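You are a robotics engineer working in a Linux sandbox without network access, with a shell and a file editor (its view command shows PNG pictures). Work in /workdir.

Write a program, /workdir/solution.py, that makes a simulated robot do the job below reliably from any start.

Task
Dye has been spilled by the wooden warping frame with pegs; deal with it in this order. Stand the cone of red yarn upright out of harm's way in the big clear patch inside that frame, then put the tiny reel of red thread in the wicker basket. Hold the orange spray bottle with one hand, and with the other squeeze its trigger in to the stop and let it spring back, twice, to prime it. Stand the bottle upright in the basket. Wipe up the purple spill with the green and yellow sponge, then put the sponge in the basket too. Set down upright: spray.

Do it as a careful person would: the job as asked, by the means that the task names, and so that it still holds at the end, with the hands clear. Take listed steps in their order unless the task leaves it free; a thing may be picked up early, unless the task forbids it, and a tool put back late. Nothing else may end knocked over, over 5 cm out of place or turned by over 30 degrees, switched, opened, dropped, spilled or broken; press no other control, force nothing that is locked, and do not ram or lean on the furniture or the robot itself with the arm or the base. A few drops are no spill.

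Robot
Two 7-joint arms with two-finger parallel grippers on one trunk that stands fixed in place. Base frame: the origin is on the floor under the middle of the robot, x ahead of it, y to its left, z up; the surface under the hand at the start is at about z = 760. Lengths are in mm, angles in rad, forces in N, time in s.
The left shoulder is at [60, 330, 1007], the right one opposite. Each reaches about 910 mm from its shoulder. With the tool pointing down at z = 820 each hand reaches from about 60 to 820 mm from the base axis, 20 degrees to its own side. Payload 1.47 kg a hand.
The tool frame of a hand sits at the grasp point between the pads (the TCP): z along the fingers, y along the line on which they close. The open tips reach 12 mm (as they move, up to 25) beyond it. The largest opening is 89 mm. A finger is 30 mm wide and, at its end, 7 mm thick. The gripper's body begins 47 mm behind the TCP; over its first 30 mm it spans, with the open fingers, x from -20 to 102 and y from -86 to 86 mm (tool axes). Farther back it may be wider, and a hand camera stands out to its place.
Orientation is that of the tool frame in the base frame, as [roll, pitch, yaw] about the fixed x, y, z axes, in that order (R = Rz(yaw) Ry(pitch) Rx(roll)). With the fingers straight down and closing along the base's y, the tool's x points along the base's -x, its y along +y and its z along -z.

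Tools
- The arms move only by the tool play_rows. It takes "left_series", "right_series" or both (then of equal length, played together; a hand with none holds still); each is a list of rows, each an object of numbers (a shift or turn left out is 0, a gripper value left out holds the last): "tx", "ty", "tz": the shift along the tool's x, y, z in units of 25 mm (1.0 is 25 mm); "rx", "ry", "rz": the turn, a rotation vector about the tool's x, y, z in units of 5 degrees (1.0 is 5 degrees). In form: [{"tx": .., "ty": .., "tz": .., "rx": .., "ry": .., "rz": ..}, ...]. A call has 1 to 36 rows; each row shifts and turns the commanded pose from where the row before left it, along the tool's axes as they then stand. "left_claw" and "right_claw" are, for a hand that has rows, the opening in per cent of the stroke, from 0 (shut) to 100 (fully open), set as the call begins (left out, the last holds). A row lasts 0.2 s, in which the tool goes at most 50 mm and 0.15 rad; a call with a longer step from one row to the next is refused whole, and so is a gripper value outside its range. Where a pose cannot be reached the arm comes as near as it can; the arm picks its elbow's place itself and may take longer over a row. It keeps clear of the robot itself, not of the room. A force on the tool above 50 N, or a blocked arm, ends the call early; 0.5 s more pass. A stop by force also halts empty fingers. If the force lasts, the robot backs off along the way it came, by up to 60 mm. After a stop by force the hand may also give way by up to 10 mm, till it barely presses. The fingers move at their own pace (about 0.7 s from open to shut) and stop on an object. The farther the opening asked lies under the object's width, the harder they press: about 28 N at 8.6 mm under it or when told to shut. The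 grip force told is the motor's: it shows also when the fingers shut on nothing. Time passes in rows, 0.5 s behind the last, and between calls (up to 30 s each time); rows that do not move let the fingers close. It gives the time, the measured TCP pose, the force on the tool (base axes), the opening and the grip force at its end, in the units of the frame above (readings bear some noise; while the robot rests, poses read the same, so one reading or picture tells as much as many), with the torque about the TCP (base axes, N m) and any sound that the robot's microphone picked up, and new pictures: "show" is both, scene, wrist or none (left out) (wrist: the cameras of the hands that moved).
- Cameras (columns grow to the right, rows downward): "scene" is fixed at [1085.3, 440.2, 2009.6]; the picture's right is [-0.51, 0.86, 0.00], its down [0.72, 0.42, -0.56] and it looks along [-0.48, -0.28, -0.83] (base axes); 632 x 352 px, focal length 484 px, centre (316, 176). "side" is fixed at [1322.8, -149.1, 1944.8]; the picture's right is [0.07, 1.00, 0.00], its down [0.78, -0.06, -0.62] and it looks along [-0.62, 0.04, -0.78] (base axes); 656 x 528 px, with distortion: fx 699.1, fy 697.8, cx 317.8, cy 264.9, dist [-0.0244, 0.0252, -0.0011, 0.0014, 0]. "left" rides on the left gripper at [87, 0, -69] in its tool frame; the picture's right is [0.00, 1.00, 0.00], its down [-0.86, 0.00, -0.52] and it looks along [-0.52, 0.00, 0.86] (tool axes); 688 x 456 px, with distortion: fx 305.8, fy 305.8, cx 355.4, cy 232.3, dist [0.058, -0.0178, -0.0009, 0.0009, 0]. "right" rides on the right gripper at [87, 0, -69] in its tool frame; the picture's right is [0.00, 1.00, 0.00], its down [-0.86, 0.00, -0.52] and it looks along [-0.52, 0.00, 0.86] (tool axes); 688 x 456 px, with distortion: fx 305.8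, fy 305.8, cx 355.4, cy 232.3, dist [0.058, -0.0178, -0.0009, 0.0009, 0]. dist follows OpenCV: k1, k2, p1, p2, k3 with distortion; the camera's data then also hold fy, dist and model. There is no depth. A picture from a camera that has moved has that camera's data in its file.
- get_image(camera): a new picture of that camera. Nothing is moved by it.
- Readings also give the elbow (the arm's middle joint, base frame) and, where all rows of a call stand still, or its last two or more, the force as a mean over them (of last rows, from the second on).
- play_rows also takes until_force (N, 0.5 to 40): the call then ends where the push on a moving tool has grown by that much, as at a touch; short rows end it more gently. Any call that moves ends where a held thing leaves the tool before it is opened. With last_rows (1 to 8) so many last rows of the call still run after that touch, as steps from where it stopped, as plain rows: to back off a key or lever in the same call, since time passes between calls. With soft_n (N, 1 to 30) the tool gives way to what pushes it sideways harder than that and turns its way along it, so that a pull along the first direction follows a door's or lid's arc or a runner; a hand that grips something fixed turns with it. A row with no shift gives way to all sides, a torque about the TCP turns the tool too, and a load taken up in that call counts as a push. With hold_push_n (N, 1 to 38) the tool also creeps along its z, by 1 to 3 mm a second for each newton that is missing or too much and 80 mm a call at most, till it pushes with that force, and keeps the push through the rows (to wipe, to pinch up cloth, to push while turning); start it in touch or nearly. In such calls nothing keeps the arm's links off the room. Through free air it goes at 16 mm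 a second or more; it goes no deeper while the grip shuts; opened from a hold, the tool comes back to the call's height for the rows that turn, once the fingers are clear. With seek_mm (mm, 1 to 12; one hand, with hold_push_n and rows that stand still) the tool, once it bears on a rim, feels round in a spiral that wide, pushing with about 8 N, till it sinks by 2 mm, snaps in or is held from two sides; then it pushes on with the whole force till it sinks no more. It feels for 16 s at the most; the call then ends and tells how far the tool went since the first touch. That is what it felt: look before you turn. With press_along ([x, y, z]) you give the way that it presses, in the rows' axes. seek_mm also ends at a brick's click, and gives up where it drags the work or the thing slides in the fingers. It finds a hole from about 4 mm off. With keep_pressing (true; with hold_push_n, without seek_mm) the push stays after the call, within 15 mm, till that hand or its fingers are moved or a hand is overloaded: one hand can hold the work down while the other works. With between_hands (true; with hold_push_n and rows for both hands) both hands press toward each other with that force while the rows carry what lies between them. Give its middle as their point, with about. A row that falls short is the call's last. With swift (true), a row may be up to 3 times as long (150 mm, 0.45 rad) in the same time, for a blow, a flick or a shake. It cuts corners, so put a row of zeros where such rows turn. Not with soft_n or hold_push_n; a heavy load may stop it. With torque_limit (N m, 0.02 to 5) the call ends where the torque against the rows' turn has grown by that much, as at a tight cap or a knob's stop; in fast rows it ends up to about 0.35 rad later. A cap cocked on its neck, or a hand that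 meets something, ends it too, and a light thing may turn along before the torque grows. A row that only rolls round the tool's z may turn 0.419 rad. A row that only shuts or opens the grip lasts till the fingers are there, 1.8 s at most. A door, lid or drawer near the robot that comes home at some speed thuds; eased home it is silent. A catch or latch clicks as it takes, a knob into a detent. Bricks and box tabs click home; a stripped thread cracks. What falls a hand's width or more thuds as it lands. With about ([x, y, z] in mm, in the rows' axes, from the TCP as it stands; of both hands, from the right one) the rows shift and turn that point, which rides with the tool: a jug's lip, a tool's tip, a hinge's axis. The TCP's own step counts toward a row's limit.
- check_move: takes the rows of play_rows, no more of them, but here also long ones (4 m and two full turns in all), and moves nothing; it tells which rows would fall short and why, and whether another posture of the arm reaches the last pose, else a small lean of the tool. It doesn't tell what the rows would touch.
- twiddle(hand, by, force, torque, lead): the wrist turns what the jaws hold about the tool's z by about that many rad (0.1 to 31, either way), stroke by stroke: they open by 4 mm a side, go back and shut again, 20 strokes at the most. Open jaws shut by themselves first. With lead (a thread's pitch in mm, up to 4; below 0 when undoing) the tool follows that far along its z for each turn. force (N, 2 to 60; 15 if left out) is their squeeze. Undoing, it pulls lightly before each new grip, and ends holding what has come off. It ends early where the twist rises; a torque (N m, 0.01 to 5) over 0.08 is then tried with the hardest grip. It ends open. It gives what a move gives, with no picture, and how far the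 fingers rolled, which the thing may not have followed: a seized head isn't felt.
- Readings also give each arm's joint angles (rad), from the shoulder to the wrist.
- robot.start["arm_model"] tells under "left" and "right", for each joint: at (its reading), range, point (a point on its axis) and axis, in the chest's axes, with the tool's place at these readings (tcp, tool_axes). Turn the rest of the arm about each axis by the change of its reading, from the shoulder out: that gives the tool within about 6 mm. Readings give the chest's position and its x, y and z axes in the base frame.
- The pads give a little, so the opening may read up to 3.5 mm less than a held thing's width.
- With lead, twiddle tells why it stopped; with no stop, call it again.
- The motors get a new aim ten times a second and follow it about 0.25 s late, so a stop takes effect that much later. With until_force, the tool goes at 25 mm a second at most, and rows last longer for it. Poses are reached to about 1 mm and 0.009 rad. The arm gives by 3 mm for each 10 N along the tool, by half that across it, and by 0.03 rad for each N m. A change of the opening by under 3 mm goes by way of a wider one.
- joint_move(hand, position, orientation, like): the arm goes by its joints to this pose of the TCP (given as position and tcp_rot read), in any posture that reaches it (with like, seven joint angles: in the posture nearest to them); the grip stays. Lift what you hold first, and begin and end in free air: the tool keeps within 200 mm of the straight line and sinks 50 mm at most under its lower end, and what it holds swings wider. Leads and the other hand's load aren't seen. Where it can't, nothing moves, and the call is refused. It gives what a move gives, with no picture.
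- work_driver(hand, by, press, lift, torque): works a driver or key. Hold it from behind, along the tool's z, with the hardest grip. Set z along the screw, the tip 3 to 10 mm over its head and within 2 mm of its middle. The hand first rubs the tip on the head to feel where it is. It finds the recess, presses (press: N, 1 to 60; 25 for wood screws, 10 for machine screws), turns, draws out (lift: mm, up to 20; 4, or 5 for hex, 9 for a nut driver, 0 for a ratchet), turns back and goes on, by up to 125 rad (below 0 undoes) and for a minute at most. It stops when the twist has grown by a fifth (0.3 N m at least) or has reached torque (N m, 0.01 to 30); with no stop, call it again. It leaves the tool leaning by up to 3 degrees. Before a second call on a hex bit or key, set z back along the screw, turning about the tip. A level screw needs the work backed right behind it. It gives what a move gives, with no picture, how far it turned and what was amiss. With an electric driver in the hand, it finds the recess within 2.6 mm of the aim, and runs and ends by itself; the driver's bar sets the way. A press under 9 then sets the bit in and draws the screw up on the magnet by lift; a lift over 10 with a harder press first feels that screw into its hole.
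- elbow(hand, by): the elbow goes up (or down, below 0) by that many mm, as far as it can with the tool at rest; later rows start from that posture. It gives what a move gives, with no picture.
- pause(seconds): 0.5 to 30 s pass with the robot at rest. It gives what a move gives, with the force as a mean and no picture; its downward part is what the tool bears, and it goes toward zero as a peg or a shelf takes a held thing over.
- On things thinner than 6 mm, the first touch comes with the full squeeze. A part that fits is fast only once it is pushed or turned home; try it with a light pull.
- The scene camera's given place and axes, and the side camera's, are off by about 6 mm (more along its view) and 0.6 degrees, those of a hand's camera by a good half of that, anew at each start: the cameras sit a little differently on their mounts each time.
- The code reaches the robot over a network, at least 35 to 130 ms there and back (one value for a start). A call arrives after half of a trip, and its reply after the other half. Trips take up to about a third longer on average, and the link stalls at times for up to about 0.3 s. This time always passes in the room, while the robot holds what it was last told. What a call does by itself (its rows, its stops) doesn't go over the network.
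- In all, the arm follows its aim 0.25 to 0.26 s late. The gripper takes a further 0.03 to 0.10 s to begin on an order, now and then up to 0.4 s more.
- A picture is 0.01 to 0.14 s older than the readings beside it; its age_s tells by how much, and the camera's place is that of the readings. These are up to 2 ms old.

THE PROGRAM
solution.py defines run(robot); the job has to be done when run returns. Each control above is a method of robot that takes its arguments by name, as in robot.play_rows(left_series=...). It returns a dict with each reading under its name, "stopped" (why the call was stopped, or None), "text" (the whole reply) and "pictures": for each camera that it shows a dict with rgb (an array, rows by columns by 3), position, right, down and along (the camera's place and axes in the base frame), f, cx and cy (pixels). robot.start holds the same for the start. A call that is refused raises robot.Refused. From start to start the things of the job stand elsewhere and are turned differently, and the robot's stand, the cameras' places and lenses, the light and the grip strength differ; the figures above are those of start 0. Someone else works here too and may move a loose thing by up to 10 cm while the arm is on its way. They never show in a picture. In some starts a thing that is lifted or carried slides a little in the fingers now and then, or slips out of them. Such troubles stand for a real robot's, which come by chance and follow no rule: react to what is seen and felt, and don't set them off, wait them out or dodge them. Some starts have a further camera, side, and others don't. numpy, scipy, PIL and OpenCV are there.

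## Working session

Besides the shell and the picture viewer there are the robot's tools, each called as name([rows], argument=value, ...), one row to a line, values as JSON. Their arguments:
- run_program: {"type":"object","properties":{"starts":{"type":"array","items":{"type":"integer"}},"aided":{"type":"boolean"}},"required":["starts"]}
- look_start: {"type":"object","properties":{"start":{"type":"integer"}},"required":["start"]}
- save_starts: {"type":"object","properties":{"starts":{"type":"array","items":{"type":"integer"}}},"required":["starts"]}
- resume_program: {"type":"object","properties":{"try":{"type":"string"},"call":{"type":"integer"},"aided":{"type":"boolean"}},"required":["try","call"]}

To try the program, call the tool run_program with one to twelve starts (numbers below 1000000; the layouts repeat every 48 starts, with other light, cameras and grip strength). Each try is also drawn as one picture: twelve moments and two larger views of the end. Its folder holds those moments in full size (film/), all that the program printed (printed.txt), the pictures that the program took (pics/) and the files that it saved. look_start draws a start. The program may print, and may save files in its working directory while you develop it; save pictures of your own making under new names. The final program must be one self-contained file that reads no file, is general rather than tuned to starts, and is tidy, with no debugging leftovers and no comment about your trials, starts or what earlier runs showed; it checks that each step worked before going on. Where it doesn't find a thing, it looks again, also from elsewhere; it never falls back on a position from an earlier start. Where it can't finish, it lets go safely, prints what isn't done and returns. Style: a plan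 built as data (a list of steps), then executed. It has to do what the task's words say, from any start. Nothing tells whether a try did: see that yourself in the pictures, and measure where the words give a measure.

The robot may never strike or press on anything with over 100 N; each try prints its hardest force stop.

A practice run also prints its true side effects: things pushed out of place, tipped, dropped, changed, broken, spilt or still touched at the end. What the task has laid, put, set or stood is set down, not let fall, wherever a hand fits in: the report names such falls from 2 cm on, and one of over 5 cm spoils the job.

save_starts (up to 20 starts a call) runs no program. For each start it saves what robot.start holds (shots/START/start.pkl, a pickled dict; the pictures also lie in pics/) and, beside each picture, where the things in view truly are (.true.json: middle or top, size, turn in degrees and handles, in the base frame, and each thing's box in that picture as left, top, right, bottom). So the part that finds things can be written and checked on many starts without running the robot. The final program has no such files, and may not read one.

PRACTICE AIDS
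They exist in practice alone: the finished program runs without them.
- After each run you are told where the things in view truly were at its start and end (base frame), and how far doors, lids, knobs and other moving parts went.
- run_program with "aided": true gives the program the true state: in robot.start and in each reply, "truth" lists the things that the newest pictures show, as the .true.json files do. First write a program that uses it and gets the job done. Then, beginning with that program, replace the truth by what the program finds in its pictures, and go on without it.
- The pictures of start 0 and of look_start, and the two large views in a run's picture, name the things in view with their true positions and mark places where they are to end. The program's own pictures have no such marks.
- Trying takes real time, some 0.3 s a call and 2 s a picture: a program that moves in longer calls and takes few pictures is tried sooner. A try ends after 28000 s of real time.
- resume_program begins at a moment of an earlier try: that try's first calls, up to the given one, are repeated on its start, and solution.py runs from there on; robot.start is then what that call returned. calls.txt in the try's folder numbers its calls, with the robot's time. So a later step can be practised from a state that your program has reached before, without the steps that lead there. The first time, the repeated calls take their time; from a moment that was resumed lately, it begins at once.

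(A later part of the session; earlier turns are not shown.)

```bash
cd /workdir; cat src/g_room.py src/h_carry.py
```

```text
# ---------------------------------------------------------------------------------------- the room

LOOSE = (CONE, BOTTLE, BASKET, SPONGE, REEL)
CLOSE = 380.0  # from this near, a hand's camera places things well enough to grip them
LOOKOUTS = ((400, -150), (400, 150), (400, -450), (600, -250), (600, 200), (280, 0))


class Room:
    """Where the things are, and the ways of the hands between them."""

    def __init__(self, robot):
        self.robot = robot
        self.arms = [Arm(self, side) for side in SIDES]
        self.at = {}       # the pose in which each thing was seen last
        self.range = {}    # how far away the camera was that gave this pose
        self.seen = set()  # the things that the latest look showed
        self.fallen = set()  # the things that have fallen since they were held last, and may lean on others
        self.tried = set()   # the arms and holds with which a thing has been stood up, or not
        self.blocked = []    # the goals on the way to which something was met
        self.patch = None
        self.dye = np.empty((0, 3))
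        self.strokes = 0   # how often the trigger has been squeezed

    def other(self, arm):
        return self.arms[arm is self.arms[0]]

    def nearest(self, point):
        return min(self.arms, key=lambda arm: np.linalg.norm(arm.shoulder - point))

    def holder(self, shape):
        return next((arm for arm in self.arms if arm.hold and arm.hold.shape is shape), None)

    def bodies(self, but=None):
        return [(shape.obstacles, at) for shape, at in self.at.items()
                if shape is not but and not self.holder(shape)]

    def in_basket(self, point, margin=0):
        return BASKET in self.at and np.abs(placed(inverse(self.at[BASKET]), point)[:2]).max() < 75 - margin

    def floor_at(self, point):
        return TABLE + BASKET_FLOOR * self.in_basket(point)

    def drop(self, shape, at, as_if_from=CLOSE):
        """Note that a thing now rests on the floor under this pose."""
        self.at[shape] = shifted(at, Z * (self.floor_at(shape.centre(at)) - shape.heights(at).min()))
        self.range[shape] = as_if_from

    def lose(self, shape, at):
        """Note that a thing has fallen from this pose."""
        self.drop(shape, at, np.inf)
        self.fallen.add(shape)
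        self.seen = set()

    # Looking

    def view(self, camera, picture=None):
        """A picture with the robot's hands and arms left out."""
        picture = picture or self.robot.get_image(camera=camera)["pictures"][camera]
        view = View(picture, near=camera != "scene")
        return view.without([arm.hand() for arm in self.arms]
                            + [arm.forearm() for arm in self.arms if arm.side != camera], 9 if view.near else 4)

    def look(self, *cameras, pictures=None):
        """Take pictures and bring the poses up to date. Give the views, with the loose things left out."""
        views = [self.view(camera, (pictures or {}).get(camera)) for camera in cameras]
        for arm in self.arms:
            if arm.hold and arm.side in cameras:
                self.check_hold(arm, views[cameras.index(arm.side)])
            if arm.hold:
                views = [view.without([(arm.hold.shape.parts, arm.load_at())], 12) for view in views]
        self.seen = set()
        for shape in LOOSE:
            if not self.holder(shape):
                self.locate(shape, views)
        return [view.without([(shape.parts, self.at[shape]) for shape in self.seen], 3) for view in views]

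    @staticmethod
    def check_hold(arm, view):
        """Follow a thing that has clearly moved in the fingers, by the simplest change that fits."""
        shape, fits = arm.hold.shape, arm.load_fits([view])
        now, score = max(zip(fits, (1, 1, 0.95)), key=lambda entry: entry[0][1] * entry[1])[0]
        gain = score - view.score(shape, arm.load_at())
        if gain > max(0.2 * score, 2500) and quality(shape, now, [view]) > 0.6:
            arm.note_load(now)

    def unhidden(self, shape, at, views):
        """The views without the pieces of other things that may hide a thing at this pose."""
        corners = placed(at, shape.corners)
        return [view.without([([part for part in parts
                                if part.may_hide(placed(inverse(there), corners), placed(inverse(there), view.origin))],
                               there) for parts, there in self.bodies(but=shape)], 2) for view in views]

    def locate(self, shape, views):
        """Follow a thing from where it was; if it is not there, search the views for it."""
        fits, known = [], self.at.get(shape)
        good, fair = (0.5, 0.35) if shape is REEL else (0.75, 0.55)
        if known is not None:
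            clear = self.unhidden(shape, known, views)
            if len(views) == 1 and view_range(shape, known, clear) == np.inf:
                return
            at = (loosen if shape.leans(known) else settle)(shape, known, clear, step=4)[0]
            moved = np.linalg.norm(shape.centre(at) - shape.centre(known))
            away = view_range(shape, known, clear)
            if moved < np.clip(away / 30, 10, 45) and quality(shape, at, clear) > good and not shape.leans(at):
                if away < max(self.range[shape], CLOSE):
                    self.at[shape], self.range[shape] = at, away
                self.seen.add(shape)
                return
            fits.append(at)
        others = [(other.parts, self.at[other]) for other in self.seen - {shape, BASKET}]
        rest = [view.without(others, 2) for view in views]
        found = search(shape, rest, (lambda point: TABLE) if shape is BASKET else self.floor_at)[0]
        fits += [] if found is None else [settle(shape, found, self.unhidden(shape, found, rest), step=2)[0]]
        at = max(fits, key=lambda at: self.merit(shape, at, rest), default=None)
        if at is None:
            return
        if shape in self.fallen:
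            near = [view for view in self.unhidden(shape, at, rest) if view.near]
            leaning = [search_leaning(shape, at, near)[0]] if near else []
            at = max([at, *leaning], key=lambda at: self.merit(shape, at, rest))
        clear = self.unhidden(shape, at, rest)
        if self.merit(shape, at, rest) > 0 and quality(shape, at, clear) > fair:
            self.at[shape], self.range[shape] = at, view_range(shape, at, clear)
            self.seen.add(shape)

    def merit(self, shape, at, views):
        """A pose's score; one that leans counts for less, and only if there is something to lean on."""
        score = sum(view.score(shape, at) for view in self.unhidden(shape, at, views))
        if not shape.leans(at):
            return score
        propped = clearance(placed(at, thing_points(shape)), self.bodies(but=shape)) < 12
        return 0.87 * score * (propped and shape.heights(at).min() > TABLE - 12)

    def survey(self):
        """Draw the empty hands back and look with every camera."""
        for arm in self.arms:
            self.park(arm)
        return self.look("scene", *SIDES)

    def look_at(self, point, arm=None, height=400):
        """Look down on a point of the table with a hand's camera."""
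        arm = arm or self.nearest(point)
        self.park(self.other(arm))
        outward = np.degrees(np.arctan2(*(point - arm.shoulder)[1::-1]))
        for tilt in (15, 30, 45, 60):
            tool = tool_pose((0, 0, 0), outward, tilt)
            ray = tool[:3, :3] @ turn(Y, -20) @ Z
            tool[:3, 3] = point + ray * height / ray[2] - tool[:3, :3] @ CAMERA
            if arm.effort(tool) < 10:
                break
        self.travel(arm, tool)
        return self.look(arm.side)

    def find(self, shape):
        """Make sure that a thing's pose is fresh, looking from more and more places."""
        if shape not in self.seen and not self.holder(shape):
            self.survey()
        last = [shape.centre(self.at[shape])[:2]] if shape in self.at else []
        for x, y in [*last, *LOOKOUTS]:
            if shape in self.seen or self.holder(shape):
                return
            self.look_at(np.array([x, y, TABLE]))
        if shape not in self.seen:
            self.at.pop(shape, None)
            raise Trouble(f"the {shape.name} is not to be seen")

    # Moving

    def route(self, arm, start, end, hold):
        """Waypoints up, across and down, just high enough to pass everything. A load stays low while it can."""
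        bodies = self.bodies(but=hold and hold.shape) + [(hand_parts(89), self.other(arm).at)]
        load = placed(inverse(hold.tool), thing_points(hold.shape)) if hold else np.empty((0, 3))

        def free(tool):
            cloud = np.vstack([arm.points(tool, round(arm.width)), placed(tool, load)])
            return cloud[:, 2].min() > TABLE + 8 and clearance(cloud, bodies) > 22

        if hold:
            level = shifted(end, Z * (start - end)[2, 3])
            start = [start, *takewhile(free, arm.path(start, [level], 30, 15))][-1]
        near = distance(start, end) < 60 and angle(start, end) < 20
        lowest = max(start[2, 3], end[2, 3]) if near else start[2, 3] if hold else HIGH
        for height in np.arange(lowest, HIGH + 200, 15):
            first, last = (shifted(at, Z * max(height - at[2, 3], 0)) for at in (start, end))
            if hold:
                first = shifted(first, Z * (last - first)[2, 3])
            if all(map(free, arm.path(first, [last], 30, 15))):
                return [start, first, last, end]
        raise Trouble(f"the {arm.side} hand has no free way")

    def travel(self, arm, end):
        arm.move(*self.route(arm, arm.aim, end, arm.hold))

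    def park(self, arm):
        """Take an empty hand out to its side, from where its camera overlooks the table."""
        rest = tool_pose((350, arm.sign * 510, 1100), arm.sign * 90, 0)
        if not arm.hold and distance(arm.aim, rest) > 20:
            self.travel(arm, rest)
            arm.raise_elbow()


# --------------------------------------------------------------------------- taking and setting down

RELAY_COST = 130.0
LIFT = 15.0  # how high things are carried over bare table


def cheapest(options):
    return sorted(options, key=lambda option: option[0])


def crowding(points, bodies, way=Z, spare=0.0):
    """What it costs that points come near things, here and on their way out."""
    gap = clearance(points, bodies) + spare
    if 2.5 <= gap:
        gap = min(gap, clearance(np.vstack([points + back * way for back in range(25, 180, 25)]), bodies) + spare)
    return max(25 - gap, 0) ** 2 / 8 if 2.5 <= gap else np.inf


def goals_for(room, shape, entries):
    """Those of some (pose, cost) pairs at which a thing has room, and all that look alike, as arrays."""
    bodies = room.bodies(but=shape)
    costs = np.array([cost + crowding(placed(at, thing_points(shape)), bodies, spare=3) / 2
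                      + 60 * sum(distance(at, other) < 6 for other in room.blocked) for at, cost in entries])
    poses = np.array([at for at, _ in entries])[costs < np.inf, None] @ shape.alike
    return poses.reshape(-1, 4, 4), np.repeat(costs[costs < np.inf], len(shape.alike))


def ranked(room, arm, hold, goals, opening, count=1, bound=np.inf):
    """The few goals that cost least to come to with a hold, as (cost, pose)."""
    poses, costs = goals
    costs = costs + arm.strain(poses @ hold.tool)
    bodies = room.bodies(but=hold.shape)
    found = []
    for index in np.argsort(costs)[:400]:
        if costs[index] >= bound:
            break
        at = poses[index]
        cost = costs[index] + crowding(arm.points(at @ hold.tool, opening), bodies, hold.way_out(at))
        if cost < bound and hold.clears_floor(at):
            found = cheapest([*found, (cost, at)])[:count]
            bound = found[-1][0] if len(found) == count else bound
    return found


def placing(goals, room, shape):
    """The need to set a thing down at one of some goals: a function that gives its cost for a hold."""
    poses = goals(room, shape)

    def cost(arm, hold, bound=np.inf):
        return next((cost for cost, _ in ranked(room, arm, hold, poses, hold.grip.loose, bound=bound)), np.inf)
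    return cost


def picks(room, shape):
    """The ways to come to a thing, as (cost, arm, hold, its pose), the cheapest first."""
    here = room.at[shape] @ shape.alike, np.zeros(len(shape.alike))
    return cheapest((cost + hold.grip.cost, arm, hold, at) for arm in room.arms for hold in holds_of(shape)
                    for cost, at in ranked(room, arm, hold, here, hold.grip.opening))


def ways_to_take(room, shape, need):
    """The cheapest few ways to take a thing for a need, as (cost, arm, hold, its pose)."""
    ways = []
    for cost, arm, hold, at in picks(room, shape):
        bound = min([way[0] + 10 for way in ways], default=np.inf)
        if cost < bound and not hold.grip.sideways and (later := need(arm, hold, bound - cost)) < np.inf:
            ways.append((cost + later, arm, hold, at))
    return cheapest(ways)[:6]


def can_take(room, arm, hold, at, *then):
    """Ask the robot whether the arm reaches a thing, and some poses after it."""
    room.park(room.other(arm))
    tool = at @ hold.tool
    return arm.reaches([*room.route(arm, arm.aim, shifted(tool, 70 * hold.way_out(at)), None), tool, *then])


def take(room, arm, hold, at):
    """Come down on a thing, following it in the pictures, and close on it. Fail if it has been moved."""
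    shape, tool, way = hold.shape, at @ hold.tool, hold.way_out(at)
    room.park(room.other(arm))
    arm.fingers(hold.grip.opening)
    room.travel(arm, shifted(tool, way * max(HIGH - tool[2, 3], 70) if way[2] > 0.7 else way * 70))
    for back in (45, 0, 0):
        view = room.look(arm.side)[0]
        if shape not in room.seen and (back or view.score(shape, room.at[shape]) <= 0):
            return back_off(arm, way)
        now = min(room.at[shape] @ shape.alike @ hold.tool, key=lambda other: angle(other, tool))
        if distance(now, tool) > (25 if back else 10) or angle(now, tool) > 15:
            return back_off(arm, way)
        tool = now
        if back:
            arm.move(shifted(tool, way * ((arm.aim - tool)[:3, 3] @ way)))
        if distance(arm.at, shifted(tool, way * back)) > 2.5:
            arm.feel(shifted(tool, way * back))
    arm.fingers(hold.grip.squeeze)
    if not arm.grips(hold.grip):
        arm.let_go(hold.grip.opening)
        return back_off(arm, way)
    arm.hold, arm.snags = hold, 0
    room.fallen.discard(shape)


def back_off(arm, way):
    arm.move(shifted(arm.aim, way * (max(HIGH - arm.aim[2, 3], 0) if way[2] > 0.7 else 60)), stride=15)


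def above(room, arm, at):
    """The lowest pose of the tool over a goal in which the hand and its load are well clear."""
    hold, bodies = arm.hold, room.bodies()
    cloud = np.vstack([arm.points(at @ hold.tool, round(arm.width)), placed(at, thing_points(hold.shape))])
    rise = max([LIFT] + [rise + 15 for rise in range(0, 250, 15) if clearance(cloud + rise * Z, bodies) < 22])
    return shifted(at @ hold.tool, rise * Z)


def set_down(room, arm, goals):
    """Carry what an arm holds to the best of the goals, lower it till it touches, and leave it there."""
    shape = arm.hold.shape
    room.park(room.other(arm))
    for look in range(4):
        poses, costs = goals(room, shape)
        detour = np.linalg.norm((poses - arm.load_at())[:, :2] * (15, 15, 15, 0.3), axis=(1, 2))
        options = ranked(room, arm, arm.hold, (poses, costs + detour * (1 if look else 0.2)), arm.hold.grip.loose, 4)
        at = next((at for _, at in options if arm.reaches(
            [*room.route(arm, arm.aim, above(room, arm, at), arm.hold), at @ arm.hold.tool])), None)
        if at is None:
            raise Trouble(f"there is no room to set the {shape.name} down")
        over = above(room, arm, at)
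        there = look and distance(arm.aim, over) < 30 and angle(arm.aim, over) < 20
        room.travel(arm, over)
        if there:
            break
        room.look(arm.side)
    lower(room, arm, at)


def lower(room, arm, at):
    """Lower what an arm holds toward a pose till it touches, or till the fingers could not open, and leave it."""
    shape, over, tool = arm.hold.shape, arm.aim, at @ arm.hold.tool
    height = shape.heights(at).min() - room.floor_at(shape.centre(at))
    hand, bodies = arm.points(tool, arm.hold.grip.loose), room.bodies()
    depth = next((depth for depth in np.arange(0, height - 8, 2) if clearance(hand - depth * Z, bodies) < 0),
                 height + 20)
    if over[2, 3] < tool[2, 3] + 25 or not arm.move(shifted(tool, LIFT * Z), stride=5, until_force=4.0):
        arm.move(shifted(tool, -depth * Z), stride=2, until_force=3.0)
    if arm.at[2, 3] > tool[2, 3] + 18:
        room.blocked.append(at)
        arm.snags += 1
        arm.move(over, stride=10)
        raise Trouble(f"the {shape.name} met something on its way down")
    room.drop(shape, at)
    leave(room, arm)
    room.look(arm.side)


def leave(room, arm):
    """Open the fingers as far as there is room and draw back. A sponge that clings to them is gripped anew."""
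    shape, grip, down = arm.hold.shape, arm.hold.grip, arm.aim
    way, bodies = arm.hold.way_out(room.at[shape]), room.bodies()
    opening = max(opening for opening in (grip.loose, (grip.loose + grip.opening) // 2, grip.opening)
                  if opening == grip.loose or crowding(arm.points(down, opening), bodies, way) < 45)
    arm.let_go(opening)
    for _ in range(3 * (shape is SPONGE)):
        arm.move(shifted(down, 55 * Z), stride=8)
        views = room.unhidden(shape, room.at[shape], [room.view(arm.side)])
        if max((0, 12, 32, 44), key=lambda rise: settle(shape, shifted(room.at[shape], rise * Z), views)[1]) < 30:
            break
        arm.move(shifted(down, -8 * Z), stride=5, until_force=8.0)
        arm.fingers(grip.width + 6)
        arm.fingers(opening)
    back_off(arm, way)


def on_table(room, shape):
    """Goals on free table in front of the frame, where both hands can reach."""
    entries, bodies = [], room.bodies(but=shape)
    for x, y in product(range(-290, -100, 30), range(-210, 241, 30)):
        spot = placed(room.at[FRAME], np.array([x, y, 0]))
        if not (np.linalg.norm(room.dye - spot, axis=1) < 55).any():
            cost = np.hypot(x + 220, spot[1]) / 6 + FAR - clearance(spot + ring(30, 75), bodies)
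            entries += [(shape.resting(spot, heading, rest), cost + 20 * index)
                        for index, rest in enumerate(shape.rests[:2 if shape is SPONGE else 1])
                        for heading in ([0] if shape.spins(rest) else range(0, shape.period, 30))]
    if not shape.leans(room.at[shape]) and (shape in (REEL, SPONGE) or upright(room, shape)):
        entries.append((room.at[shape], 400 if room.holder(shape) else np.inf))
    poses, costs = goals_for(room, shape, entries)
    plain = [hold for hold in holds_of(shape) if abs(hold.tool[2, 2]) > 0.9]
    reach = [np.min([arm.strain(poses @ hold.tool) for hold in plain], axis=0) for arm in room.arms]
    return poses, costs + np.minimum(sum(reach), 200)


def upright(room, shape):
    return slant(room.at[shape][:3, 2]) < 8


def raisings(room, arm, hold, at):
    """The ways to stand a lying thing up with its foot on the table, as (cost, its poses), the easiest first."""
    shape, bodies = hold.shape, room.bodies(but=hold.shape)
    hinge, shares = unit(np.cross(at[:3, 2], Z)), np.linspace(0, 1, 13)
    options = []
    for yaw, x, y in product(range(-120, 121, 30), (0, -50, 50, 100), (0, -60, 60)):
        poses = [pose(at[:3, 3] + share * np.array([x, y, 0]),
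                      turn(Z, share * yaw) @ turn(hinge, share * slant(at[:3, 2])) @ at[:3, :3]) for share in shares]
        poses = np.array([shifted(at, Z * (TABLE + 2 - shape.heights(at).min())) for at in poses])
        tool = poses[-1] @ hold.tool
        wrist = placed(tool, -WRIST_BEHIND * Z)
        cost = (arm.effort(poses @ hold.tool).max() + slant(-tool[:3, 2]) + abs(yaw) / 10 + np.hypot(x, y) / 8
                + max(330 - np.hypot(*wrist[:2]), 0) / 4 + max(room.at[FRAME][0, 3] - 280 - poses[-1, 0, 3], 0))
        options.append((cost, poses))
    for cost, poses in takewhile(lambda option: option[0] < np.inf, cheapest(options)):
        hand = [arm.points(at @ hold.tool, hold.grip.loose) for at in poses[1:]]
        gap = min(clearance(np.vstack(hand + [hand[-1] + 60 * hold.way_out(poses[-1])]), bodies),
                  *[clearance(placed(at, thing_points(shape)), bodies) + 100 * (1 - share) ** 4
                    for at, share in zip(poses, shares)])
        if gap > 8:
            yield cost + (FAR - gap) ** 2 / 8, poses


def stand_up(room, shape):
    """Try the best way to stand up a thing that lies on the table; tell whether there was one."""
    if upright(room, shape) or shape.leans(room.at[shape]) or shape not in (CONE, BOTTLE):
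        return False
    ways = [(cost + later + 60 * ((arm, hold) in room.tried), arm, hold, at, poses)
            for cost, arm, hold, at in picks(room, shape)[:20]
            for later, poses in islice(raisings(room, arm, hold, at), 3)]
    for _, arm, hold, at, poses in cheapest(ways):
        if can_take(room, arm, hold, at, *poses[1:] @ hold.tool):
            take(room, arm, hold, at)
            if arm.hold:
                room.tried.add((arm, hold))
                tip_up(room, arm)
            return True
    return False


def tip_up(room, arm):
    """Stand up the lying thing that an arm has gripped. Where the arm cannot, it lays it down again."""
    hold, lying = arm.hold, arm.load_at()
    options = cheapest(islice(raisings(room, arm, hold, lying), 20))
    poses = next((poses for _, poses in options if arm.reaches(poses[1:] @ hold.tool)), lying[None])
    tools = poses @ hold.tool
    try:
        arm.move(*tools, stride=10)
    except Trouble:
        if not arm.hold:
            raise
        arm.move(*tools[np.argmin([angle(tool, arm.at) for tool in tools])::-1], stride=10)
        poses = [lying]
    lower(room, arm, poses[-1])


def take_for(room, shape, need):
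    """Try the best way to take a thing for a need; tell whether there was one."""
    for _, arm, hold, at in ways_to_take(room, shape, need):
        if can_take(room, arm, hold, at):
            take(room, arm, hold, at)
            if arm.hold:
                arm.move(shifted(arm.aim, (LIFT + 2) * Z), stride=6)
            return True
    return False


def fetch(room, shape, need):
    """Get a thing into a hand in a way that meets a need, by way of the table if it must; give the arm."""
    for _ in range(6):
        arm = room.holder(shape)
        if arm and arm.snags < 2 and need(room, shape)(arm, arm.hold) < np.inf:
            return arm
        if arm:
            set_down(room, arm, on_table)
        room.find(shape)
        if not (stand_up(room, shape) or take_for(room, shape, need(room, shape))
                or take_for(room, shape, placing(on_table, room, shape))):
            raise Trouble(f"there is no way to take the {shape.name}")
    raise Trouble(f"the {shape.name} could not be taken")
```

```bash
cd /workdir; cat src/i_steps.py src/j_plan.py; cat dev/debug.py dev/log.sh dev/ed.py
```

```text
# ------------------------------------------------------------------------------------- the places

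# The basket just takes all three things. Along the diagonal from the bottle's corner:
BOTTLE_OUT, SPONGE_OUT, REEL_ASIDE = 51.0, -23.0, 56.0
SPONGE_SEATS = ((7, 0), (14, 0), (25, 0), (40, 0), (7, 8), (7, -8), (14, 8), (14, -8))  # height, tilt


def in_patch(room, shape):
    """Goals in the clear patch of the frame."""
    return goals_for(room, shape, [(shifted(pose(room.patch), -X * nearer), nearer * 2) for nearer in (0, 10, 20)])


def diagonals(room):
    """Frames on the basket's floor with x toward each corner, and what the sponge would cost with the bottle there."""
    arm = room.nearest(room.at[BASKET][:3, 3])
    reel = [(REEL.obstacles, room.at[REEL])] if REEL in room.at and not room.holder(REEL) else []
    for corner in range(45, 360, 90):
        frame = room.at[BASKET] @ pose(BASKET_FLOOR * Z, turn(Z, corner))
        tool = frame @ tool_pose((SPONGE_OUT - 7, 0, 50), 180, 0)
        cost = 2 * arm.strain(tool) + crowding(arm.points(tool, 74), [(FRAME.obstacles, room.at[FRAME])])
        sponge = placed(frame @ pose((SPONGE_OUT, 0, 12)), thing_points(SPONGE))
        yield frame, min(cost, 300.0) + 200 * (clearance(np.vstack([arm.points(tool, 74), sponge]), reel) < 0)


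def in_basket(room, shape):
    """Goals in the basket that leave room for what is still to come."""
    entries = []
    for frame, later in diagonals(room):
        if shape is REEL:
            entries += [(frame @ REEL.resting(np.array([along, side * (REEL_ASIDE - short)]), heading, rest, 0),
                         later + 3 * short + along / 2 + 30 * (rest is not REEL.rests[0]))
                        for side, short, along, rest in product((1, -1), (0, 6, 12, 24), (0, 10), REEL.rests)
                        for heading in ([0] if REEL.spins(rest) else (0, 45, 90, 135))]
        elif shape is BOTTLE:
            entries += [(frame @ pose((BOTTLE_OUT - short, aside, 0), turn(Z, heading)), later + 6 * short)
                        for short, aside, heading in product((0, 3, 8, 16), (0, -5, 5), (90, -90))]
        else:
            entries += [(frame @ SPONGE.resting(np.array([SPONGE_OUT + along, aside]), heading, turn(Y, tilt) @ rest, lift),
                         (lift - 7) * (1 if lift < 20 else 4) + abs(tilt) * 1.5)
                        for along, aside, heading, (lift, tilt), rest in product(
                            (0, -3, 3, -7, 7), (0, -5, 5), (0, -12, 12), SPONGE_SEATS, SPONGE.rests[:2])]
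    return goals_for(room, shape, entries)


def stands_in_patch(room, shape):
    return upright(room, shape) and np.linalg.norm((room.at[shape][:3, 3] - room.patch)[:2]) < 45


def lies_in_basket(room, shape):
    return room.in_basket(shape.centre(room.at[shape]), margin=8)


def stands_in_basket(room, shape):
    return upright(room, shape) and lies_in_basket(room, shape)


# -------------------------------------------------------------------------------------- the steps

STROKES = 2
TRIGGER_FREE = 78.0  # an opening that lets the trigger all the way out
WIPE_PUSH = 6.0


def get_bearings(room):
    """Find the things, the frame with its clear patch, and the spill."""
    views = room.look("scene", *SIDES, pictures=room.robot.start["pictures"]) + room.survey()
    for lookout in ((600, 100), (600, -200), (750, 0)):
        room.at[FRAME] = search_frame(views)
        close = [view for view in views if view.near]
        room.patch, free = clear_patch(room.at[FRAME], close)
        room.dye = spill_in(room, close)
        if quality(FRAME, room.at[FRAME], views) > 0.35 and free > 55:
            return
        views += room.look_at(np.array([*lookout, TABLE]))
    raise Trouble("the frame and its clear patch are not to be seen")


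def spill_in(room, views):
    x, y = room.at[FRAME][:2, 3]
    return dye_in(views, (x - 330, x - 30), (y - 330, y + 330))


def put(room, shape, goals, is_there):
    room.find(BASKET)
    if not room.holder(shape):
        room.find(shape)
    if room.holder(shape) or not is_there(room, shape):
        set_down(room, fetch(room, shape, partial(placing, goals)), goals)
        room.find(shape)
        if not is_there(room, shape):
            raise Trouble(f"the {shape.name} is not where it was put")


def confirm(room, *placings):
    """Look everything over, and put back what is out of place. The reel may lie hidden in the basket."""
    room.survey()
    seen = room.seen
    room.look_at(room.at[BASKET][:3, 3], height=350)
    for shape, goals, is_there in placings:
        if not (is_there(room, shape) and (shape in seen | room.seen or shape is REEL)):
            put(room, shape, goals, is_there)


def at_trigger(at, arm, ahead=10.5):
    """The level pose, camera beneath, in which an arm's fingers lie round the bottle's neck and trigger."""
    side = np.sign(at[:3, 1] @ (arm.shoulder - at[:3, 3]))
    return at @ tool_pose((ahead, 0, 157), 90 * side, -90)


def priming_places(room, arm, hold):
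    """Poses just over the table in which one arm holds the bottle for the other, as (cost, pose)."""
    other, bodies = room.other(arm), room.bodies(but=BOTTLE)
    places = []
    for x, y, lift, heading in product((360, 400, 440), (0, 50, 100), (LIFT, 60), (0, 180)):
        at = pose((x, other.sign * y, TABLE + lift), turn(Z, heading))
        tool = at_trigger(at, other)
        gap = min(clearance(other.points(tool @ pose(-back * Z), 89), bodies) for back in (0, 80))
        cost = (arm.strain(at @ hold.tool) + other.effort(tool) + crowding(placed(at, thing_points(BOTTLE)), bodies)
                + 5 * (30 - gap) + np.hypot(x - 400, y - 80) / 10 + lift / 3)
        if gap > 12 and cost < np.inf:
            places.append((cost, at))
    return cheapest(places)


def priming(room, shape):
    """The need to hold the bottle for the other hand, and to stand it in the basket afterwards."""
    into_basket = placing(in_basket, room, shape)

    def cost(arm, hold, bound=np.inf):
        if slant(-hold.tool[:3, 2]) > 35 or arm is not room.nearest(room.at[BASKET][:3, 3]):
            return np.inf
        return next((cost + into_basket(arm, hold, bound) for cost, _ in priming_places(room, arm, hold)), np.inf)
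    return cost


def prime(room, shape):
    if room.strokes == STROKES:
        return
    room.find(BASKET)
    holder = fetch(room, shape, priming)
    arm = room.other(holder)
    room.park(arm)
    room.travel(holder, priming_places(room, holder, holder.hold)[0][1] @ holder.hold.tool)
    arm.fingers(89)
    ready = at_trigger(holder.load_at(), arm, 14) @ pose(-90 * Z)
    arm.move(shifted(ready, Z * (arm.aim[2, 3] - ready[2, 3])), ready)
    try:
        if not sight(room, holder, arm):
            raise Trouble("the bottle is not where the hand should hold it")
        at = holder.load_at()
        arm.move(at_trigger(at, arm, 14) @ pose(-60 * Z), stride=15)
        arm.feel(at_trigger(at, arm, 14))
        arm.move(at_trigger(at, arm), stride=3)
        while room.strokes < STROKES:
            stroke(room, holder, arm)
    finally:
        arm.fingers(89)
        arm.move(ready, stride=12)
        if holder.hold:
            sight(room, holder, arm)
        arm.move(shifted(ready, 200 * Z))
        room.park(arm)


def sight(room, holder, arm):
    """See from the side how the bottle sits in the holder's fingers; tell whether it was to be seen."""
    views = [room.view(arm.side)]
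    at = holder.load_fits(views)[-1][0]
    if seen := quality(BOTTLE, at, views) > 0.3:
        holder.note_load(at)
    return seen


def stroke(room, holder, arm):
    """Squeeze the trigger till it clicks at its stop, and let it spring back."""
    holder.check_grip()
    arm.fingers(0)
    clicked = arm.clicked
    room.strokes += clicked
    holder.check_grip()
    arm.fingers(TRIGGER_FREE)
    room.robot.pause(seconds=1.0)
    if not clicked:
        raise Trouble("the trigger did not go to its stop")


def lanes(dye, heading, rest):
    """The sponge's poses at the ends of overlapping lanes that run across its length over the dye."""
    axes = turn(Z, heading)
    low, high = (dye @ axes).min(0), (dye @ axes).max(0)
    spread = max(high[0] - low[0] - 45, 10)
    middles = (low[0] + high[0]) / 2 + np.linspace(-spread, spread, int(spread / 32) + 2) / 2
    return np.array([SPONGE.resting(axes @ (x, y, 0), heading, rest) for index, x in enumerate(middles)
                     for y in (low[1] - 18, high[1] + 18)[::(-1) ** index]])


def best_lanes(room, arm, hold):
    """The cheapest lanes over the dye for a hold, as (cost, the tool's poses)."""
    rest, bodies = SPONGE.rests[int(hold.tool[2, 2] > 0)], room.bodies(but=SPONGE)
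    options = []
    for heading in range(0, 360, 30):
        ends = lanes(room.dye, heading, rest)
        cost = arm.strain(ends @ hold.tool).max() + len(ends)
        if cost < np.inf:
            cost += crowding(np.vstack([np.vstack([arm.points(at @ hold.tool, 41), placed(at, SPONGE.corners)])
                                        for at in ends[[0, 1, -2, -1]]]), bodies)
        options.append((cost, ends @ hold.tool))
    return min(options, key=lambda option: option[0])


def wiping(room, shape):
    """The need to wipe with the sponge, and if it can be to put it in the basket with the same hold."""
    into_basket = placing(in_basket, room, shape)

    def cost(arm, hold, bound=np.inf):
        first = best_lanes(room, arm, hold)[0]
        return first + min(into_basket(arm, hold, RELAY_COST), RELAY_COST) if first < bound else np.inf
    return cost


def look_for_dye(room, middle, arm=None):
    views = room.look_at(middle, arm, height=290 if arm else 400)
    room.dye = spill_in(room, views + room.look(room.other(arm or room.nearest(middle)).side))


def wipe(room, shape):
    if not room.holder(shape):
        look_for_dye(room, room.dye.mean(0) if len(room.dye) else placed(room.at[FRAME], -170 * X))
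    if not len(room.dye):
        raise Trouble("the spill is not to be seen")
    room.find(BASKET)
    middle = room.dye.mean(0)
    for _ in range(4):
        arm = fetch(room, shape, wiping)
        room.park(room.other(arm))
        first, *ends = best_lanes(room, arm, arm.hold)[1]
        room.travel(arm, shifted(first, 30 * Z))
        if not arm.move(shifted(first, -20 * Z), stride=3, until_force=3.0):
            raise Trouble("the sponge did not touch the table")
        ends = [shifted(end, Z * (arm.aim[2, 3] - end[2, 3])) for end in [*ends, *ends[-2::-1], first]]
        for end in ends:
            arm.move(shifted(end, Z * (arm.aim[2, 3] - end[2, 3])), stride=10, hold_push_n=WIPE_PUSH,
                     press_along=[float(value) for value in -arm.aim[2, :3]])
        arm.move(shifted(arm.aim, 40 * Z), stride=10)
        look_for_dye(room, middle, arm)
        if len(room.dye) * CELL ** 2 < 20:
            return
    raise Trouble("dye is left on the table")


# --------------------------------------------------------------------------------------- the plan

ATTEMPTS = 7

CONE_IN_PATCH = (CONE, in_patch, stands_in_patch)
REEL_IN_BASKET = (REEL, in_basket, lies_in_basket)
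BOTTLE_IN_BASKET = (BOTTLE, in_basket, stands_in_basket)
SPONGE_IN_BASKET = (SPONGE, in_basket, lies_in_basket)

PLAN = [
    ("find the things, the frame and the spill", get_bearings),
    ("stand the cone of red yarn in the frame's clear patch", put, *CONE_IN_PATCH),
    ("put the reel of red thread in the basket", put, *REEL_IN_BASKET),
    ("prime the spray bottle", prime, BOTTLE),
    ("stand the spray bottle in the basket", put, *BOTTLE_IN_BASKET),
    ("wipe up the spill", wipe, SPONGE),
    ("put the sponge in the basket", put, *SPONGE_IN_BASKET),
    ("see that all is still in place", confirm, CONE_IN_PATCH, REEL_IN_BASKET, BOTTLE_IN_BASKET, SPONGE_IN_BASKET),
]


def recover(room):
    """Free the empty hands and look at everything anew."""
    for arm in room.arms:
        if not arm.hold and arm.at[2, 3] < HIGH:
            arm.fingers(max(arm.width, 55))
            back_off(arm, Z)
    room.survey()


def carry_out(room, text, action, *details):
    for attempt in range(ATTEMPTS):
        try:
            if attempt:
                recover(room)
            action(room, *details)
            return True
        except (Trouble, room.robot.Refused) as trouble:
            print(f"{text}: {trouble}")
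    return False


def withdraw(room):
    """Set down whatever is still held, on free table or else right where it is, and take the hands away."""
    for arm in room.arms:
        with suppress(Trouble, room.robot.Refused):
            if arm.hold:
                set_down(room, arm, on_table)
        with suppress(Trouble, room.robot.Refused):
            if arm.hold:
                shape = arm.hold.shape
                arm.move(shifted(arm.aim, Z * (TABLE - 20 - shape.heights(arm.load_at()).min())),
                         stride=4, until_force=3.0)
                room.drop(shape, arm.load_at())
                leave(room, arm)
            room.park(arm)


def run(robot):
    room = Room(robot)
    done = len(list(takewhile(lambda step: carry_out(room, *step), PLAN)))
    withdraw(room)
    print("Not done: " + "; ".join(text for text, *_ in PLAN[done:]) if PLAN[done:] else "The job is done.")


# ======================================================================== DEV ONLY
import time as _time, traceback as _tb, sys as _sys
_plain_run = run
_MAX = 400
import builtins as _b
_notes=[]
def print(*a,**k):
    t=' '.join(map(str,a))
    if not t.startswith((' ','==','-')): _notes.append(f"#{_S['n']} {t.split(': ',1)[-1][:110]}")
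    elif 'check_move' in t[:22]: _notes.append(f"#{_S['n']} cm")
    _b.print(*a,**k)
_S = {"truth": {}, "n": 0, "clock": 0, "pics": 0, "looks": []}
def _true_poses(tr):
    out={}
    def c(n): return np.array(tr[n]['centre'],float)
    def up(shape,n,add=0):
        if n in tr and tr[n].get('tilt',0)<3:
            ax=turn(Z,tr[n]['yaw']+add); out[shape]=pose(c(n)-ax@shape.middle,ax)
    up(CONE,'small yarn cone'); up(REEL,'thread spool'); up(BASKET,'wicker basket'); up(BOTTLE,'stain remover spray',180)
    if 'sponge' in tr and 'corners' in tr['sponge']:
        k=np.array(tr['sponge']['corners'])[:,:2]; e=[k[1]-k[0],k[2]-k[1]]; e=max(e,key=np.linalg.norm)
        ax=turn(Z,np.degrees(np.arctan2(e[1],e[0]))); out[SPONGE]=pose(c('sponge')-ax@SPONGE.middle,ax)
    return out
_NAMES={CONE:'small yarn cone',REEL:'thread spool',BASKET:'wicker basket',BOTTLE:'stain remover spray',SPONGE:'sponge'}
def _r(v,n=0): return np.round(np.asarray(v,float),n).tolist() if n else np.round(np.asarray(v,float)).astype(int).tolist()
class _Log:
    def __init__(s, robot):
        s._r=robot; s.start=robot.start; s.Refused=robot.Refused
        _S['truth']={t['name']:t for t in robot.start.get('truth') or []}
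    def __getattr__(s, name):
        f=getattr(s._r,name)
        def call(**k):
            who=' <'.join(fr.name for fr in _tb.extract_stack()[-2:-6:-1] if fr.name not in ('play','<genexpr>','<listcomp>','w'))
            try: r=f(**k)
            except s.Refused as e:
                print('   REFUSED',name,e); raise
            _S['n']+=1
            if _S['n']>_MAX: raise RuntimeError('too many calls')
            if r.get('truth'): _S['truth'].update({t['name']:t for t in r['truth']}); _S['fresh']=list(_S.get('fresh',[]))+[t['name'] for t in r['truth']]
            _S['pics']+=name=='get_image'
            if name=='play_rows':
                for h in SIDES:
                    if h+'_series' in k:
                        ax=Rotation.from_euler('xyz',r[h+'_tcp_rot']).as_matrix()
                        o={a:(b if not isinstance(b,float) else round(b,1)) for a,b in k.items() if 'series' not in a and a!='press_along'}
                        print(f"  #{_S['n']} t={r.get('clock',0):.0f} {h[0]} {len(k[h+'_series'])}r {o or ''} at {_r(r[h+'_position'])} tilt {slant(-ax[:,2]):.0f} w {r[h+'_gripper_width']:.1f} g {r[h+'_grasp_force']:.0f} F {_r(r[h+'_contact_force'],1)} el {_r(r[h+'_elbow'])} [{who}]", ('STOP '+str(r['stopped'])[:110].replace('the force on the tool changed by as much as was asked; the commanded pose now lies on the row','touch')) if r['stopped'] else '', ' '.join(l for l in r['text'].split('\n') if 'sound' in l or 'heard' in l or 'microph' in l))
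            elif name=='check_move':
                if 'every row is in reach' not in r['text']: print(f"  #{_S['n']} check_move",r['text'][:400])
            elif name=='elbow': print(f"  #{_S['n']} elbow {k} -> {_r(r[k['hand']+'_elbow'])}",r['stopped'] or '')
            elif name=='get_image': print(f"  #{_S['n']} image {k['camera']} [{who}]")
            return r
        return call
_look=Room.look
def _dlook(room,*cams,**k):
    before={s:a for s,a in room.at.items()}; holds=[a.hold for a in room.arms]
    rec=dict(range={s.name:a for s,a in room.range.items()},cams=cams,start=bool(k),first=_S['pics'],before={s.name:a for s,a in before.items()},arms=[(a.at,a.width,a.elbow,a.hold and (a.hold.shape.name,a.hold.shape.grips.index(a.hold.grip),a.hold.tool)) for a in room.arms])
    t=_time.process_time(); v=_look(room,*cams,**k)
    rec['truth']=dict(_S['truth']); rec['fresh']=set(_S.pop('fresh',())); rec['n']=_S['n']; _S['looks'].append(rec)
    T=_true_poses(_S['truth']); out=[]
    for s in LOOSE:
        arm=room.holder(s)
        if arm or s in room.seen:
            at=arm.load_at() if arm else room.at[s]; c=s.centre(at)
            txt=f"{s.name.split()[0 if s is not BOTTLE and s is not BASKET else 1]}{'*' if arm else ''}{_r(c)}"
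            if slant(at[:3,2])>3: txt+=f" sl{slant(at[:3,2]):.0f}"
            tt=_S['truth'].get(_NAMES[s])
            if tt and 'centre' in tt:
                txt+=f" e{_r(c-np.array(tt['centre']))}"
                if tt.get('tilt',0)>2: txt+=f" Tsl{tt['tilt']:.0f}"
            if s in T and len(s.alike)<5 and slant(at[:3,2])<3:
                d=np.degrees(np.arctan2(at[1,0],at[0,0])-np.arctan2(T[s][1,0],T[s][0,0])); txt+=f" a{(d+s.period/2)%s.period-s.period/2:.0f}"
            out.append(txt)
    print(f"     look {cams} {_time.process_time()-t:.1f}s:", '; '.join(out), 'HOLD CHANGED' if holds!=[a.hold for a in room.arms] else '', _S.pop('gain',''))
    return v
Room.look=_dlook
_nl=Arm.note_load
def _dnl(arm,now):
    at=arm.load_at(); sh=arm.hold.shape
    print(f"     refit d{_r(sh.centre(now)-sh.centre(at))} a{angle(now,at):.0f}")
    _nl(arm,now)
Arm.note_load=_dnl
_carry=carry_out
def carry_out(room,text,*a):
    print('==',text); t=_time.process_time(); r=_carry(room,text,*a)
    print('   done' if r else '   FAILED', f'cpu {_time.process_time()-t:.0f}s', 'dye',len(room.dye)*4, 'patch',room.patch is not None and _r(room.patch))
    return r
def run(robot):
    try: _plain_run(_Log(robot))
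    except Exception as e: print('CRASH',repr(e),' <'.join(f'{fr.name}:{fr.lineno}' for fr in _tb.extract_tb(e.__traceback__)[::-1]))
    import pickle; pickle.dump(_S['looks'],open('looks.pkl','wb'))
    _b.print('-'*2560); _b.print(' | '.join(_notes)[:900])
#!/bin/bash
# log.sh run from to
grep -v " image " /workdir/runs/$1/printed.txt | sed -e 's/ el \[[^]]*\]//' -e "s/'until_force'/uf/" | awk -v a=${2:-0} -v b=${3:-9999} '{ if (match($0,/^  #[0-9]+/)) n=substr($0,4,RLENGTH-3)+0; if (n>=a && n<=b) print }' | sed -E "s, <[a-z_]+\],],; s,STOP stopped in row [0-9]+ .[a-z]+ hand.: the force on the tool ch.*,TOUCH," | cut -c1-${4:-270}
def sub(f,a,b,c=1):
    f='/workdir/src/'+f+('' if f.endswith('.py') else '.py'); s=open(f).read(); assert s.count(a)>=1,(f,a); open(f,'w').write(s.replace(a,b) if c==0 else s.replace(a,b,c))
def between(f,a,b,new):
    f='/workdir/src/'+f+('' if f.endswith('.py') else '.py'); s=open(f).read(); i=s.index(a); j=s.index(b,i+1) if b else len(s); open(f,'w').write(s[:i]+new+s[j:])
```

```bash
cd /workdir/dev; ./log.sh 021_start26 168 200 260; echo ======; ./log.sh 021_start30 0 400 220 | sed -n 30,75p
```

```text
  #170 t=302 l 4r  at [336, 308, 1064] tilt 0 w 38.1 g 5 F [0.9, 0.8, -0.9] [move <travel]  
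  #171 t=309 l 36r {uf: 4.0} at [336, 307, 887] tilt 0 w 38.1 g 4 F [0.5, 0.4, 0.1] [move <lower]  
  #172 t=312 l 10r {uf: 4.0} at [336, 309, 838] tilt 0 w 38.1 g 5 F [0.4, 0.5, -0.6] [move <lower]  
  #173 t=315 l 22r {uf: 3.0} at [335, 308, 819] tilt 0 w 38.1 g 5 F [-0.9, -0.9, 2.4] [move <lower] TOUCH
  #174 t=317 l 2r {'left_claw': 83.1} at [335, 308, 818] tilt 0 w 73.9 g 0 F [0.9, 0.1, -0.2] [fingers <let_go]  
  #175 t=319 l 7r  at [336, 308, 874] tilt 0 w 73.9 g 0 F [0.2, 0.1, 0.1] [move <leave]  
  #177 t=322 l 11r  at [338, 309, 1030] tilt 0 w 73.9 g 0 F [0.0, 0.3, 0.0] [move <back_off]  
     look ('left',) 0.2s: bottle[290, 231, 880] e[-3, 1, 0] a1; basket[309, 277, 804] e[-4, 1, 0] a-1; sponge[323, 299, 784] e[-4, 1, 0] a-0; reel[355, 244, 790] e[-4, 2, 0]  
   done cpu 3s dye 0 patch [692, 98, 760]
== see that all is still in place
  #179 t=324 l 9r  at [347, 509, 1101] tilt 0 w 73.9 g 0 F [0.2, -0.2, -0.1] [move <travel]  
     look ('scene', 'left', 'right') 0.6s: cone[695, 101, 847] e[-1, 3, 0]; bottle[290, 231, 880] e[-3, 1, 0] a1; basket[309, 277, 804] e[-4, 1, 0] a-1; sponge[323, 299, 784] e[-4, 1, 0] a-0; reel[353, 243, 790] e[-6, 1, 0]  
  #183 t=330 l 18r  at [128, 386, 1048] tilt 43 w 73.9 g 0 F [-0.4, 0.1, 0.6] [move <travel]  
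see that all is still in place: the left arm fell short
  #184 t=334 l 14r  at [353, 511, 1098] tilt 1 w 73.9 g 0 F [0.4, -0.4, -0.3] [move <travel]  
  #185 elbow {'hand': 'left', 'by': 206.0999999999999} -> [-38, 363, 1286] 
     look ('scene', 'left', 'right') 0.6s: cone[695, 101, 847] e[-1, 3, 0]; bottle[290, 231, 880] e[-3, 1, 0] a1; basket[309, 277, 804] e[-4, 1, 0] a-1; sponge[323, 299, 784] e[-4, 1, 0] a-0; reel[354, 242, 790] e[-5, 0, 0]  
     look ('scene', 'left', 'right') 0.4s: cone[695, 101, 847] e[-1, 3, 0]; bottle[290, 231, 880] e[-3, 1, 0] a1; basket[309, 277, 804] e[-4, 1, 0] a-1; sponge[323, 299, 784] e[-4, 1, 0] a-0  
  #192 t=342 l 18r  at [128, 383, 1049] tilt 43 w 73.9 g 0 F [0.2, -0.1, -1.3] [move <travel]  
see that all is still in place: the left arm fell short
  #193 t=345 l 14r  at [350, 511, 1100] tilt 0 w 73.9 g 0 F [-0.4, -0.3, -0.3] [move <travel]  
  #194 elbow {'hand': 'left', 'by': 200.0999999999999} -> [-41, 356, 1287] 
     look ('scene', 'left', 'right') 0.5s: cone[695, 101, 847] e[-1, 3, 0]; bottle[290, 231, 880] e[-3, 1, 0] a1; basket[309, 277, 804] e[-4, 1, 0] a-1; sponge[323, 299, 784] e[-4, 1, 0] a-0; reel[354, 243, 790] e[-5, 1, 0]  
     look ('scene', 'left', 'right') 0.5s: cone[695, 101, 847] e[-1, 3, 0]; bottle[290, 231, 880] e[-3, 1, 0] a1; basket[309, 277, 804] e[-4, 1, 0] a-1; sponge[323, 299, 784] e[-4, 1, 0] a-0; reel[352, 243, 790] e[-7, 1, 0]  
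======
  #29 elbow {'hand': 'left', 'by': 35.90000000000009} -> [-41, 349, 1288] 
     look ('scene', 'left', 'right') 0.4s: cone[730, 3, 847] e[1, -1, 0]; bottle[478, -532, 872] e[-7, 0, 0] a1; basket[351, 199, 804] e[-2, -4, 0] a-0; sponge[388, -246, 776] e[3, 1, 0] a1; reel[457, -244, 782] e[1, 0, 
  #34 t=63 r 2r {'right_claw': 67.4} at [350, -510, 1100] tilt 0 w 60.0 g 0 F [0.3, 1.0, 0.0] [fingers <take]  
  #35 t=71 r 35r  at [464, -246, 1029] tilt 20 w 60.0 g 0 F [-1.3, 0.0, -0.1] [move <travel]  
     look ('right',) 0.1s: bottle[478, -532, 872] e[-7, 0, 0] a1; sponge[385, -243, 776] e[0, 4, 0] a0; reel[456, -241, 782] e[0, 3, 0]  
  #37 t=72 r 1r  at [464, -244, 1029] tilt 20 w 60.0 g 0 F [-0.2, 0.1, -0.1] [move <take]  
  #38 t=79 r 36r {uf: 6.0} at [464, -245, 849] tilt 20 w 60.0 g 0 F [0.2, -0.2, 0.0] [move <feel]  
     look ('right',) 0.1s: sponge[386, -243, 776] e[1, 4, 0] a0; reel[455, -241, 782] e[-1, 3, 0]  
  #40 t=82 r 9r {uf: 6.0} at [466, -243, 807] tilt 20 w 60.0 g 0 F [1.1, -0.2, 0.5] [move <feel]  
     look ('right',) 0.2s: sponge[387, -242, 776] e[2, 5, 0] a-1  
  #42 t=86 r 15r  at [465, -243, 1030] tilt 20 w 60.0 g 0 F [-0.3, 0.5, 0.1] [move <back_off]  
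  #43 t=93 r 35r  at [352, -510, 1100] tilt 0 w 60.0 g 0 F [-0.6, 0.0, -0.3] [move <travel]  
     look ('scene', 'left', 'right') 0.3s: cone[730, 3, 847] e[1, -1, 0]; bottle[478, -532, 872] e[-7, 0, 0] a2; basket[351, 199, 804] e[-2, -4, 0] a-0; sponge[387, -242, 776] e[2, 5, 0] a-1; reel[455, -241, 782] e[-1, 3
  #48 t=96 r 2r {'right_claw': 67.4} at [352, -510, 1100] tilt 0 w 60.0 g 0 F [0.2, 0.7, -0.1] [fingers <take]  
  #49 t=104 r 35r  at [466, -241, 1030] tilt 20 w 60.0 g 0 F [-0.6, -0.2, 0.4] [move <travel]  
     look ('right',) 0.1s: bottle[478, -532, 872] e[-7, 0, 0] a2; sponge[385, -243, 776] e[0, 4, 0] a-1; reel[455, -241, 782] e[-1, 3, 0]  
  #51 t=104 r 1r  at [464, -243, 1030] tilt 20 w 60.0 g 0 F [-0.2, 0.1, -0.3] [move <take]  
  #52 t=112 r 36r {uf: 6.0} at [463, -244, 850] tilt 20 w 60.0 g 0 F [-0.2, 0.9, 0.3] [move <feel]  
     look ('right',) 0.2s: sponge[386, -243, 776] e[1, 4, 0] a-0; reel[455, -241, 782] e[-1, 3, 0]  
  #54 t=115 r 10r {uf: 6.0} at [463, -244, 805] tilt 20 w 60.0 g 0 F [0.3, 0.1, 0.2] [move <feel]  
     look ('right',) 0.2s: sponge[387, -242, 776] e[2, 5, 0] a-0  
  #56 t=119 r 15r  at [462, -245, 1028] tilt 20 w 60.0 g 0 F [-0.2, -0.1, -0.2] [move <back_off]  
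  #57 t=127 r 35r  at [350, -510, 1100] tilt 0 w 60.0 g 0 F [0.6, 0.0, -0.4] [move <travel]  
     look ('scene', 'left', 'right') 0.4s: cone[730, 3, 847] e[1, -1, 0]; bottle[478, -532, 872] e[-7, 0, 0] a2; basket[351, 199, 804] e[-2, -4, 0] a-0; sponge[387, -242, 776] e[2, 5, 0] a-0; reel[455, -241, 782] e[-1, 3
  #62 t=130 r 2r {'right_claw': 67.4} at [350, -510, 1100] tilt 0 w 60.0 g 0 F [-0.4, 0.1, -0.8] [fingers <take]  
  #63 t=137 r 35r  at [464, -241, 1031] tilt 20 w 60.0 g 0 F [-0.6, -0.2, -0.4] [move <travel]  
     look ('right',) 0.1s: bottle[478, -532, 872] e[-7, 0, 0] a2; sponge[386, -243, 776] e[1, 4, 0] a-0; reel[456, -240, 782] e[0, 4, 0]  
  #65 t=138 r 1r  at [464, -242, 1031] tilt 20 w 60.0 g 0 F [0.3, -0.2, 0.4] [move <take]  
  #66 t=146 r 36r {uf: 6.0} at [464, -241, 850] tilt 20 w 60.0 g 0 F [0.1, -0.3, -0.5] [move <feel]  
     look ('right',) 0.2s: sponge[386, -243, 776] e[1, 4, 0] a0; reel[456, -241, 782] e[0, 3, 0]  
  #68 t=149 r 10r {uf: 6.0} at [464, -242, 806] tilt 20 w 60.0 g 0 F [0.4, -0.1, 0.8] [move <feel]  
     look ('right',) 0.2s: sponge[387, -242, 776] e[2, 5, 0] a-0  
  #70 t=153 r 15r  at [463, -242, 1030] tilt 20 w 60.0 g 0 F [0.8, 0.8, 0.0] [move <back_off]  
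  #71 t=160 r 35r  at [349, -509, 1100] tilt 0 w 60.0 g 0 F [0.6, 0.0, -0.2] [move <travel]  
     look ('scene', 'left', 'right') 0.3s: cone[730, 3, 847] e[1, -1, 0]; bottle[478, -532, 872] e[-7, 0, 0] a2; basket[351, 199, 804] e[-2, -4, 0] a-0; sponge[387, -242, 776] e[2, 5, 0] a-0; reel[456, -241, 782] e[0, 3,
  #76 t=163 r 2r {'right_claw': 67.4} at [349, -509, 1100] tilt 0 w 60.0 g 0 F [-1.0, 0.6, 0.0] [fingers <take]  
  #77 t=171 r 35r  at [464, -241, 1030] tilt 20 w 60.0 g 0 F [-0.3, -0.2, 0.7] [move <travel]  
     look ('right',) 0.1s: bottle[478, -532, 872] e[-7, 0, 0] a2; sponge[386, -243, 776] e[1, 4, 0] a1; reel[456, -240, 782] e[0, 4, 0]  
  #79 t=172 r 1r  at [464, -242, 1030] tilt 20 w 60.0 g 0 F [0.1, 0.1, -0.2] [move <take]  
  #80 t=180 r 36r {uf: 6.0} at [465, -242, 849] tilt 20 w 60.0 g 0 F [-0.6, -0.7, 0.5] [move <feel]  
     look ('right',) 0.2s: sponge[386, -242, 776] e[1, 5, 0] a-0; reel[455, -241, 782] e[-1, 3, 0]  
  #82 t=182 r 10r {uf: 6.0} at [463, -242, 804] tilt 20 w 60.0 g 0 F [-0.2, 0.3, -0.1] [move <feel]  
     look ('right',) 0.2s: sponge[387, -242, 776] e[2, 5, 0] a-0  
  #84 t=186 r 15r  at [462, -243, 1028] tilt 20 w 60.0 g 0 F [-0.4, 0.8, 0.5] [move <back_off]  
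  #85 t=194 r 35r  at [350, -509, 1098] tilt 0 w 60.0 g 0 F [0.3, 0.3, 0.0] [move <travel]  
     look ('scene', 'left', 'right') 0.3s: cone[730, 3, 847] e[1, -1, 0]; bottle[478, -532, 872] e[-7, 0, 0] a1; basket[351, 199, 804] e[-2, -4, 0] a-0; sponge[387, -242, 776] e[2, 5, 0] a-0; reel[455, -241, 782] e[-1, 3
```

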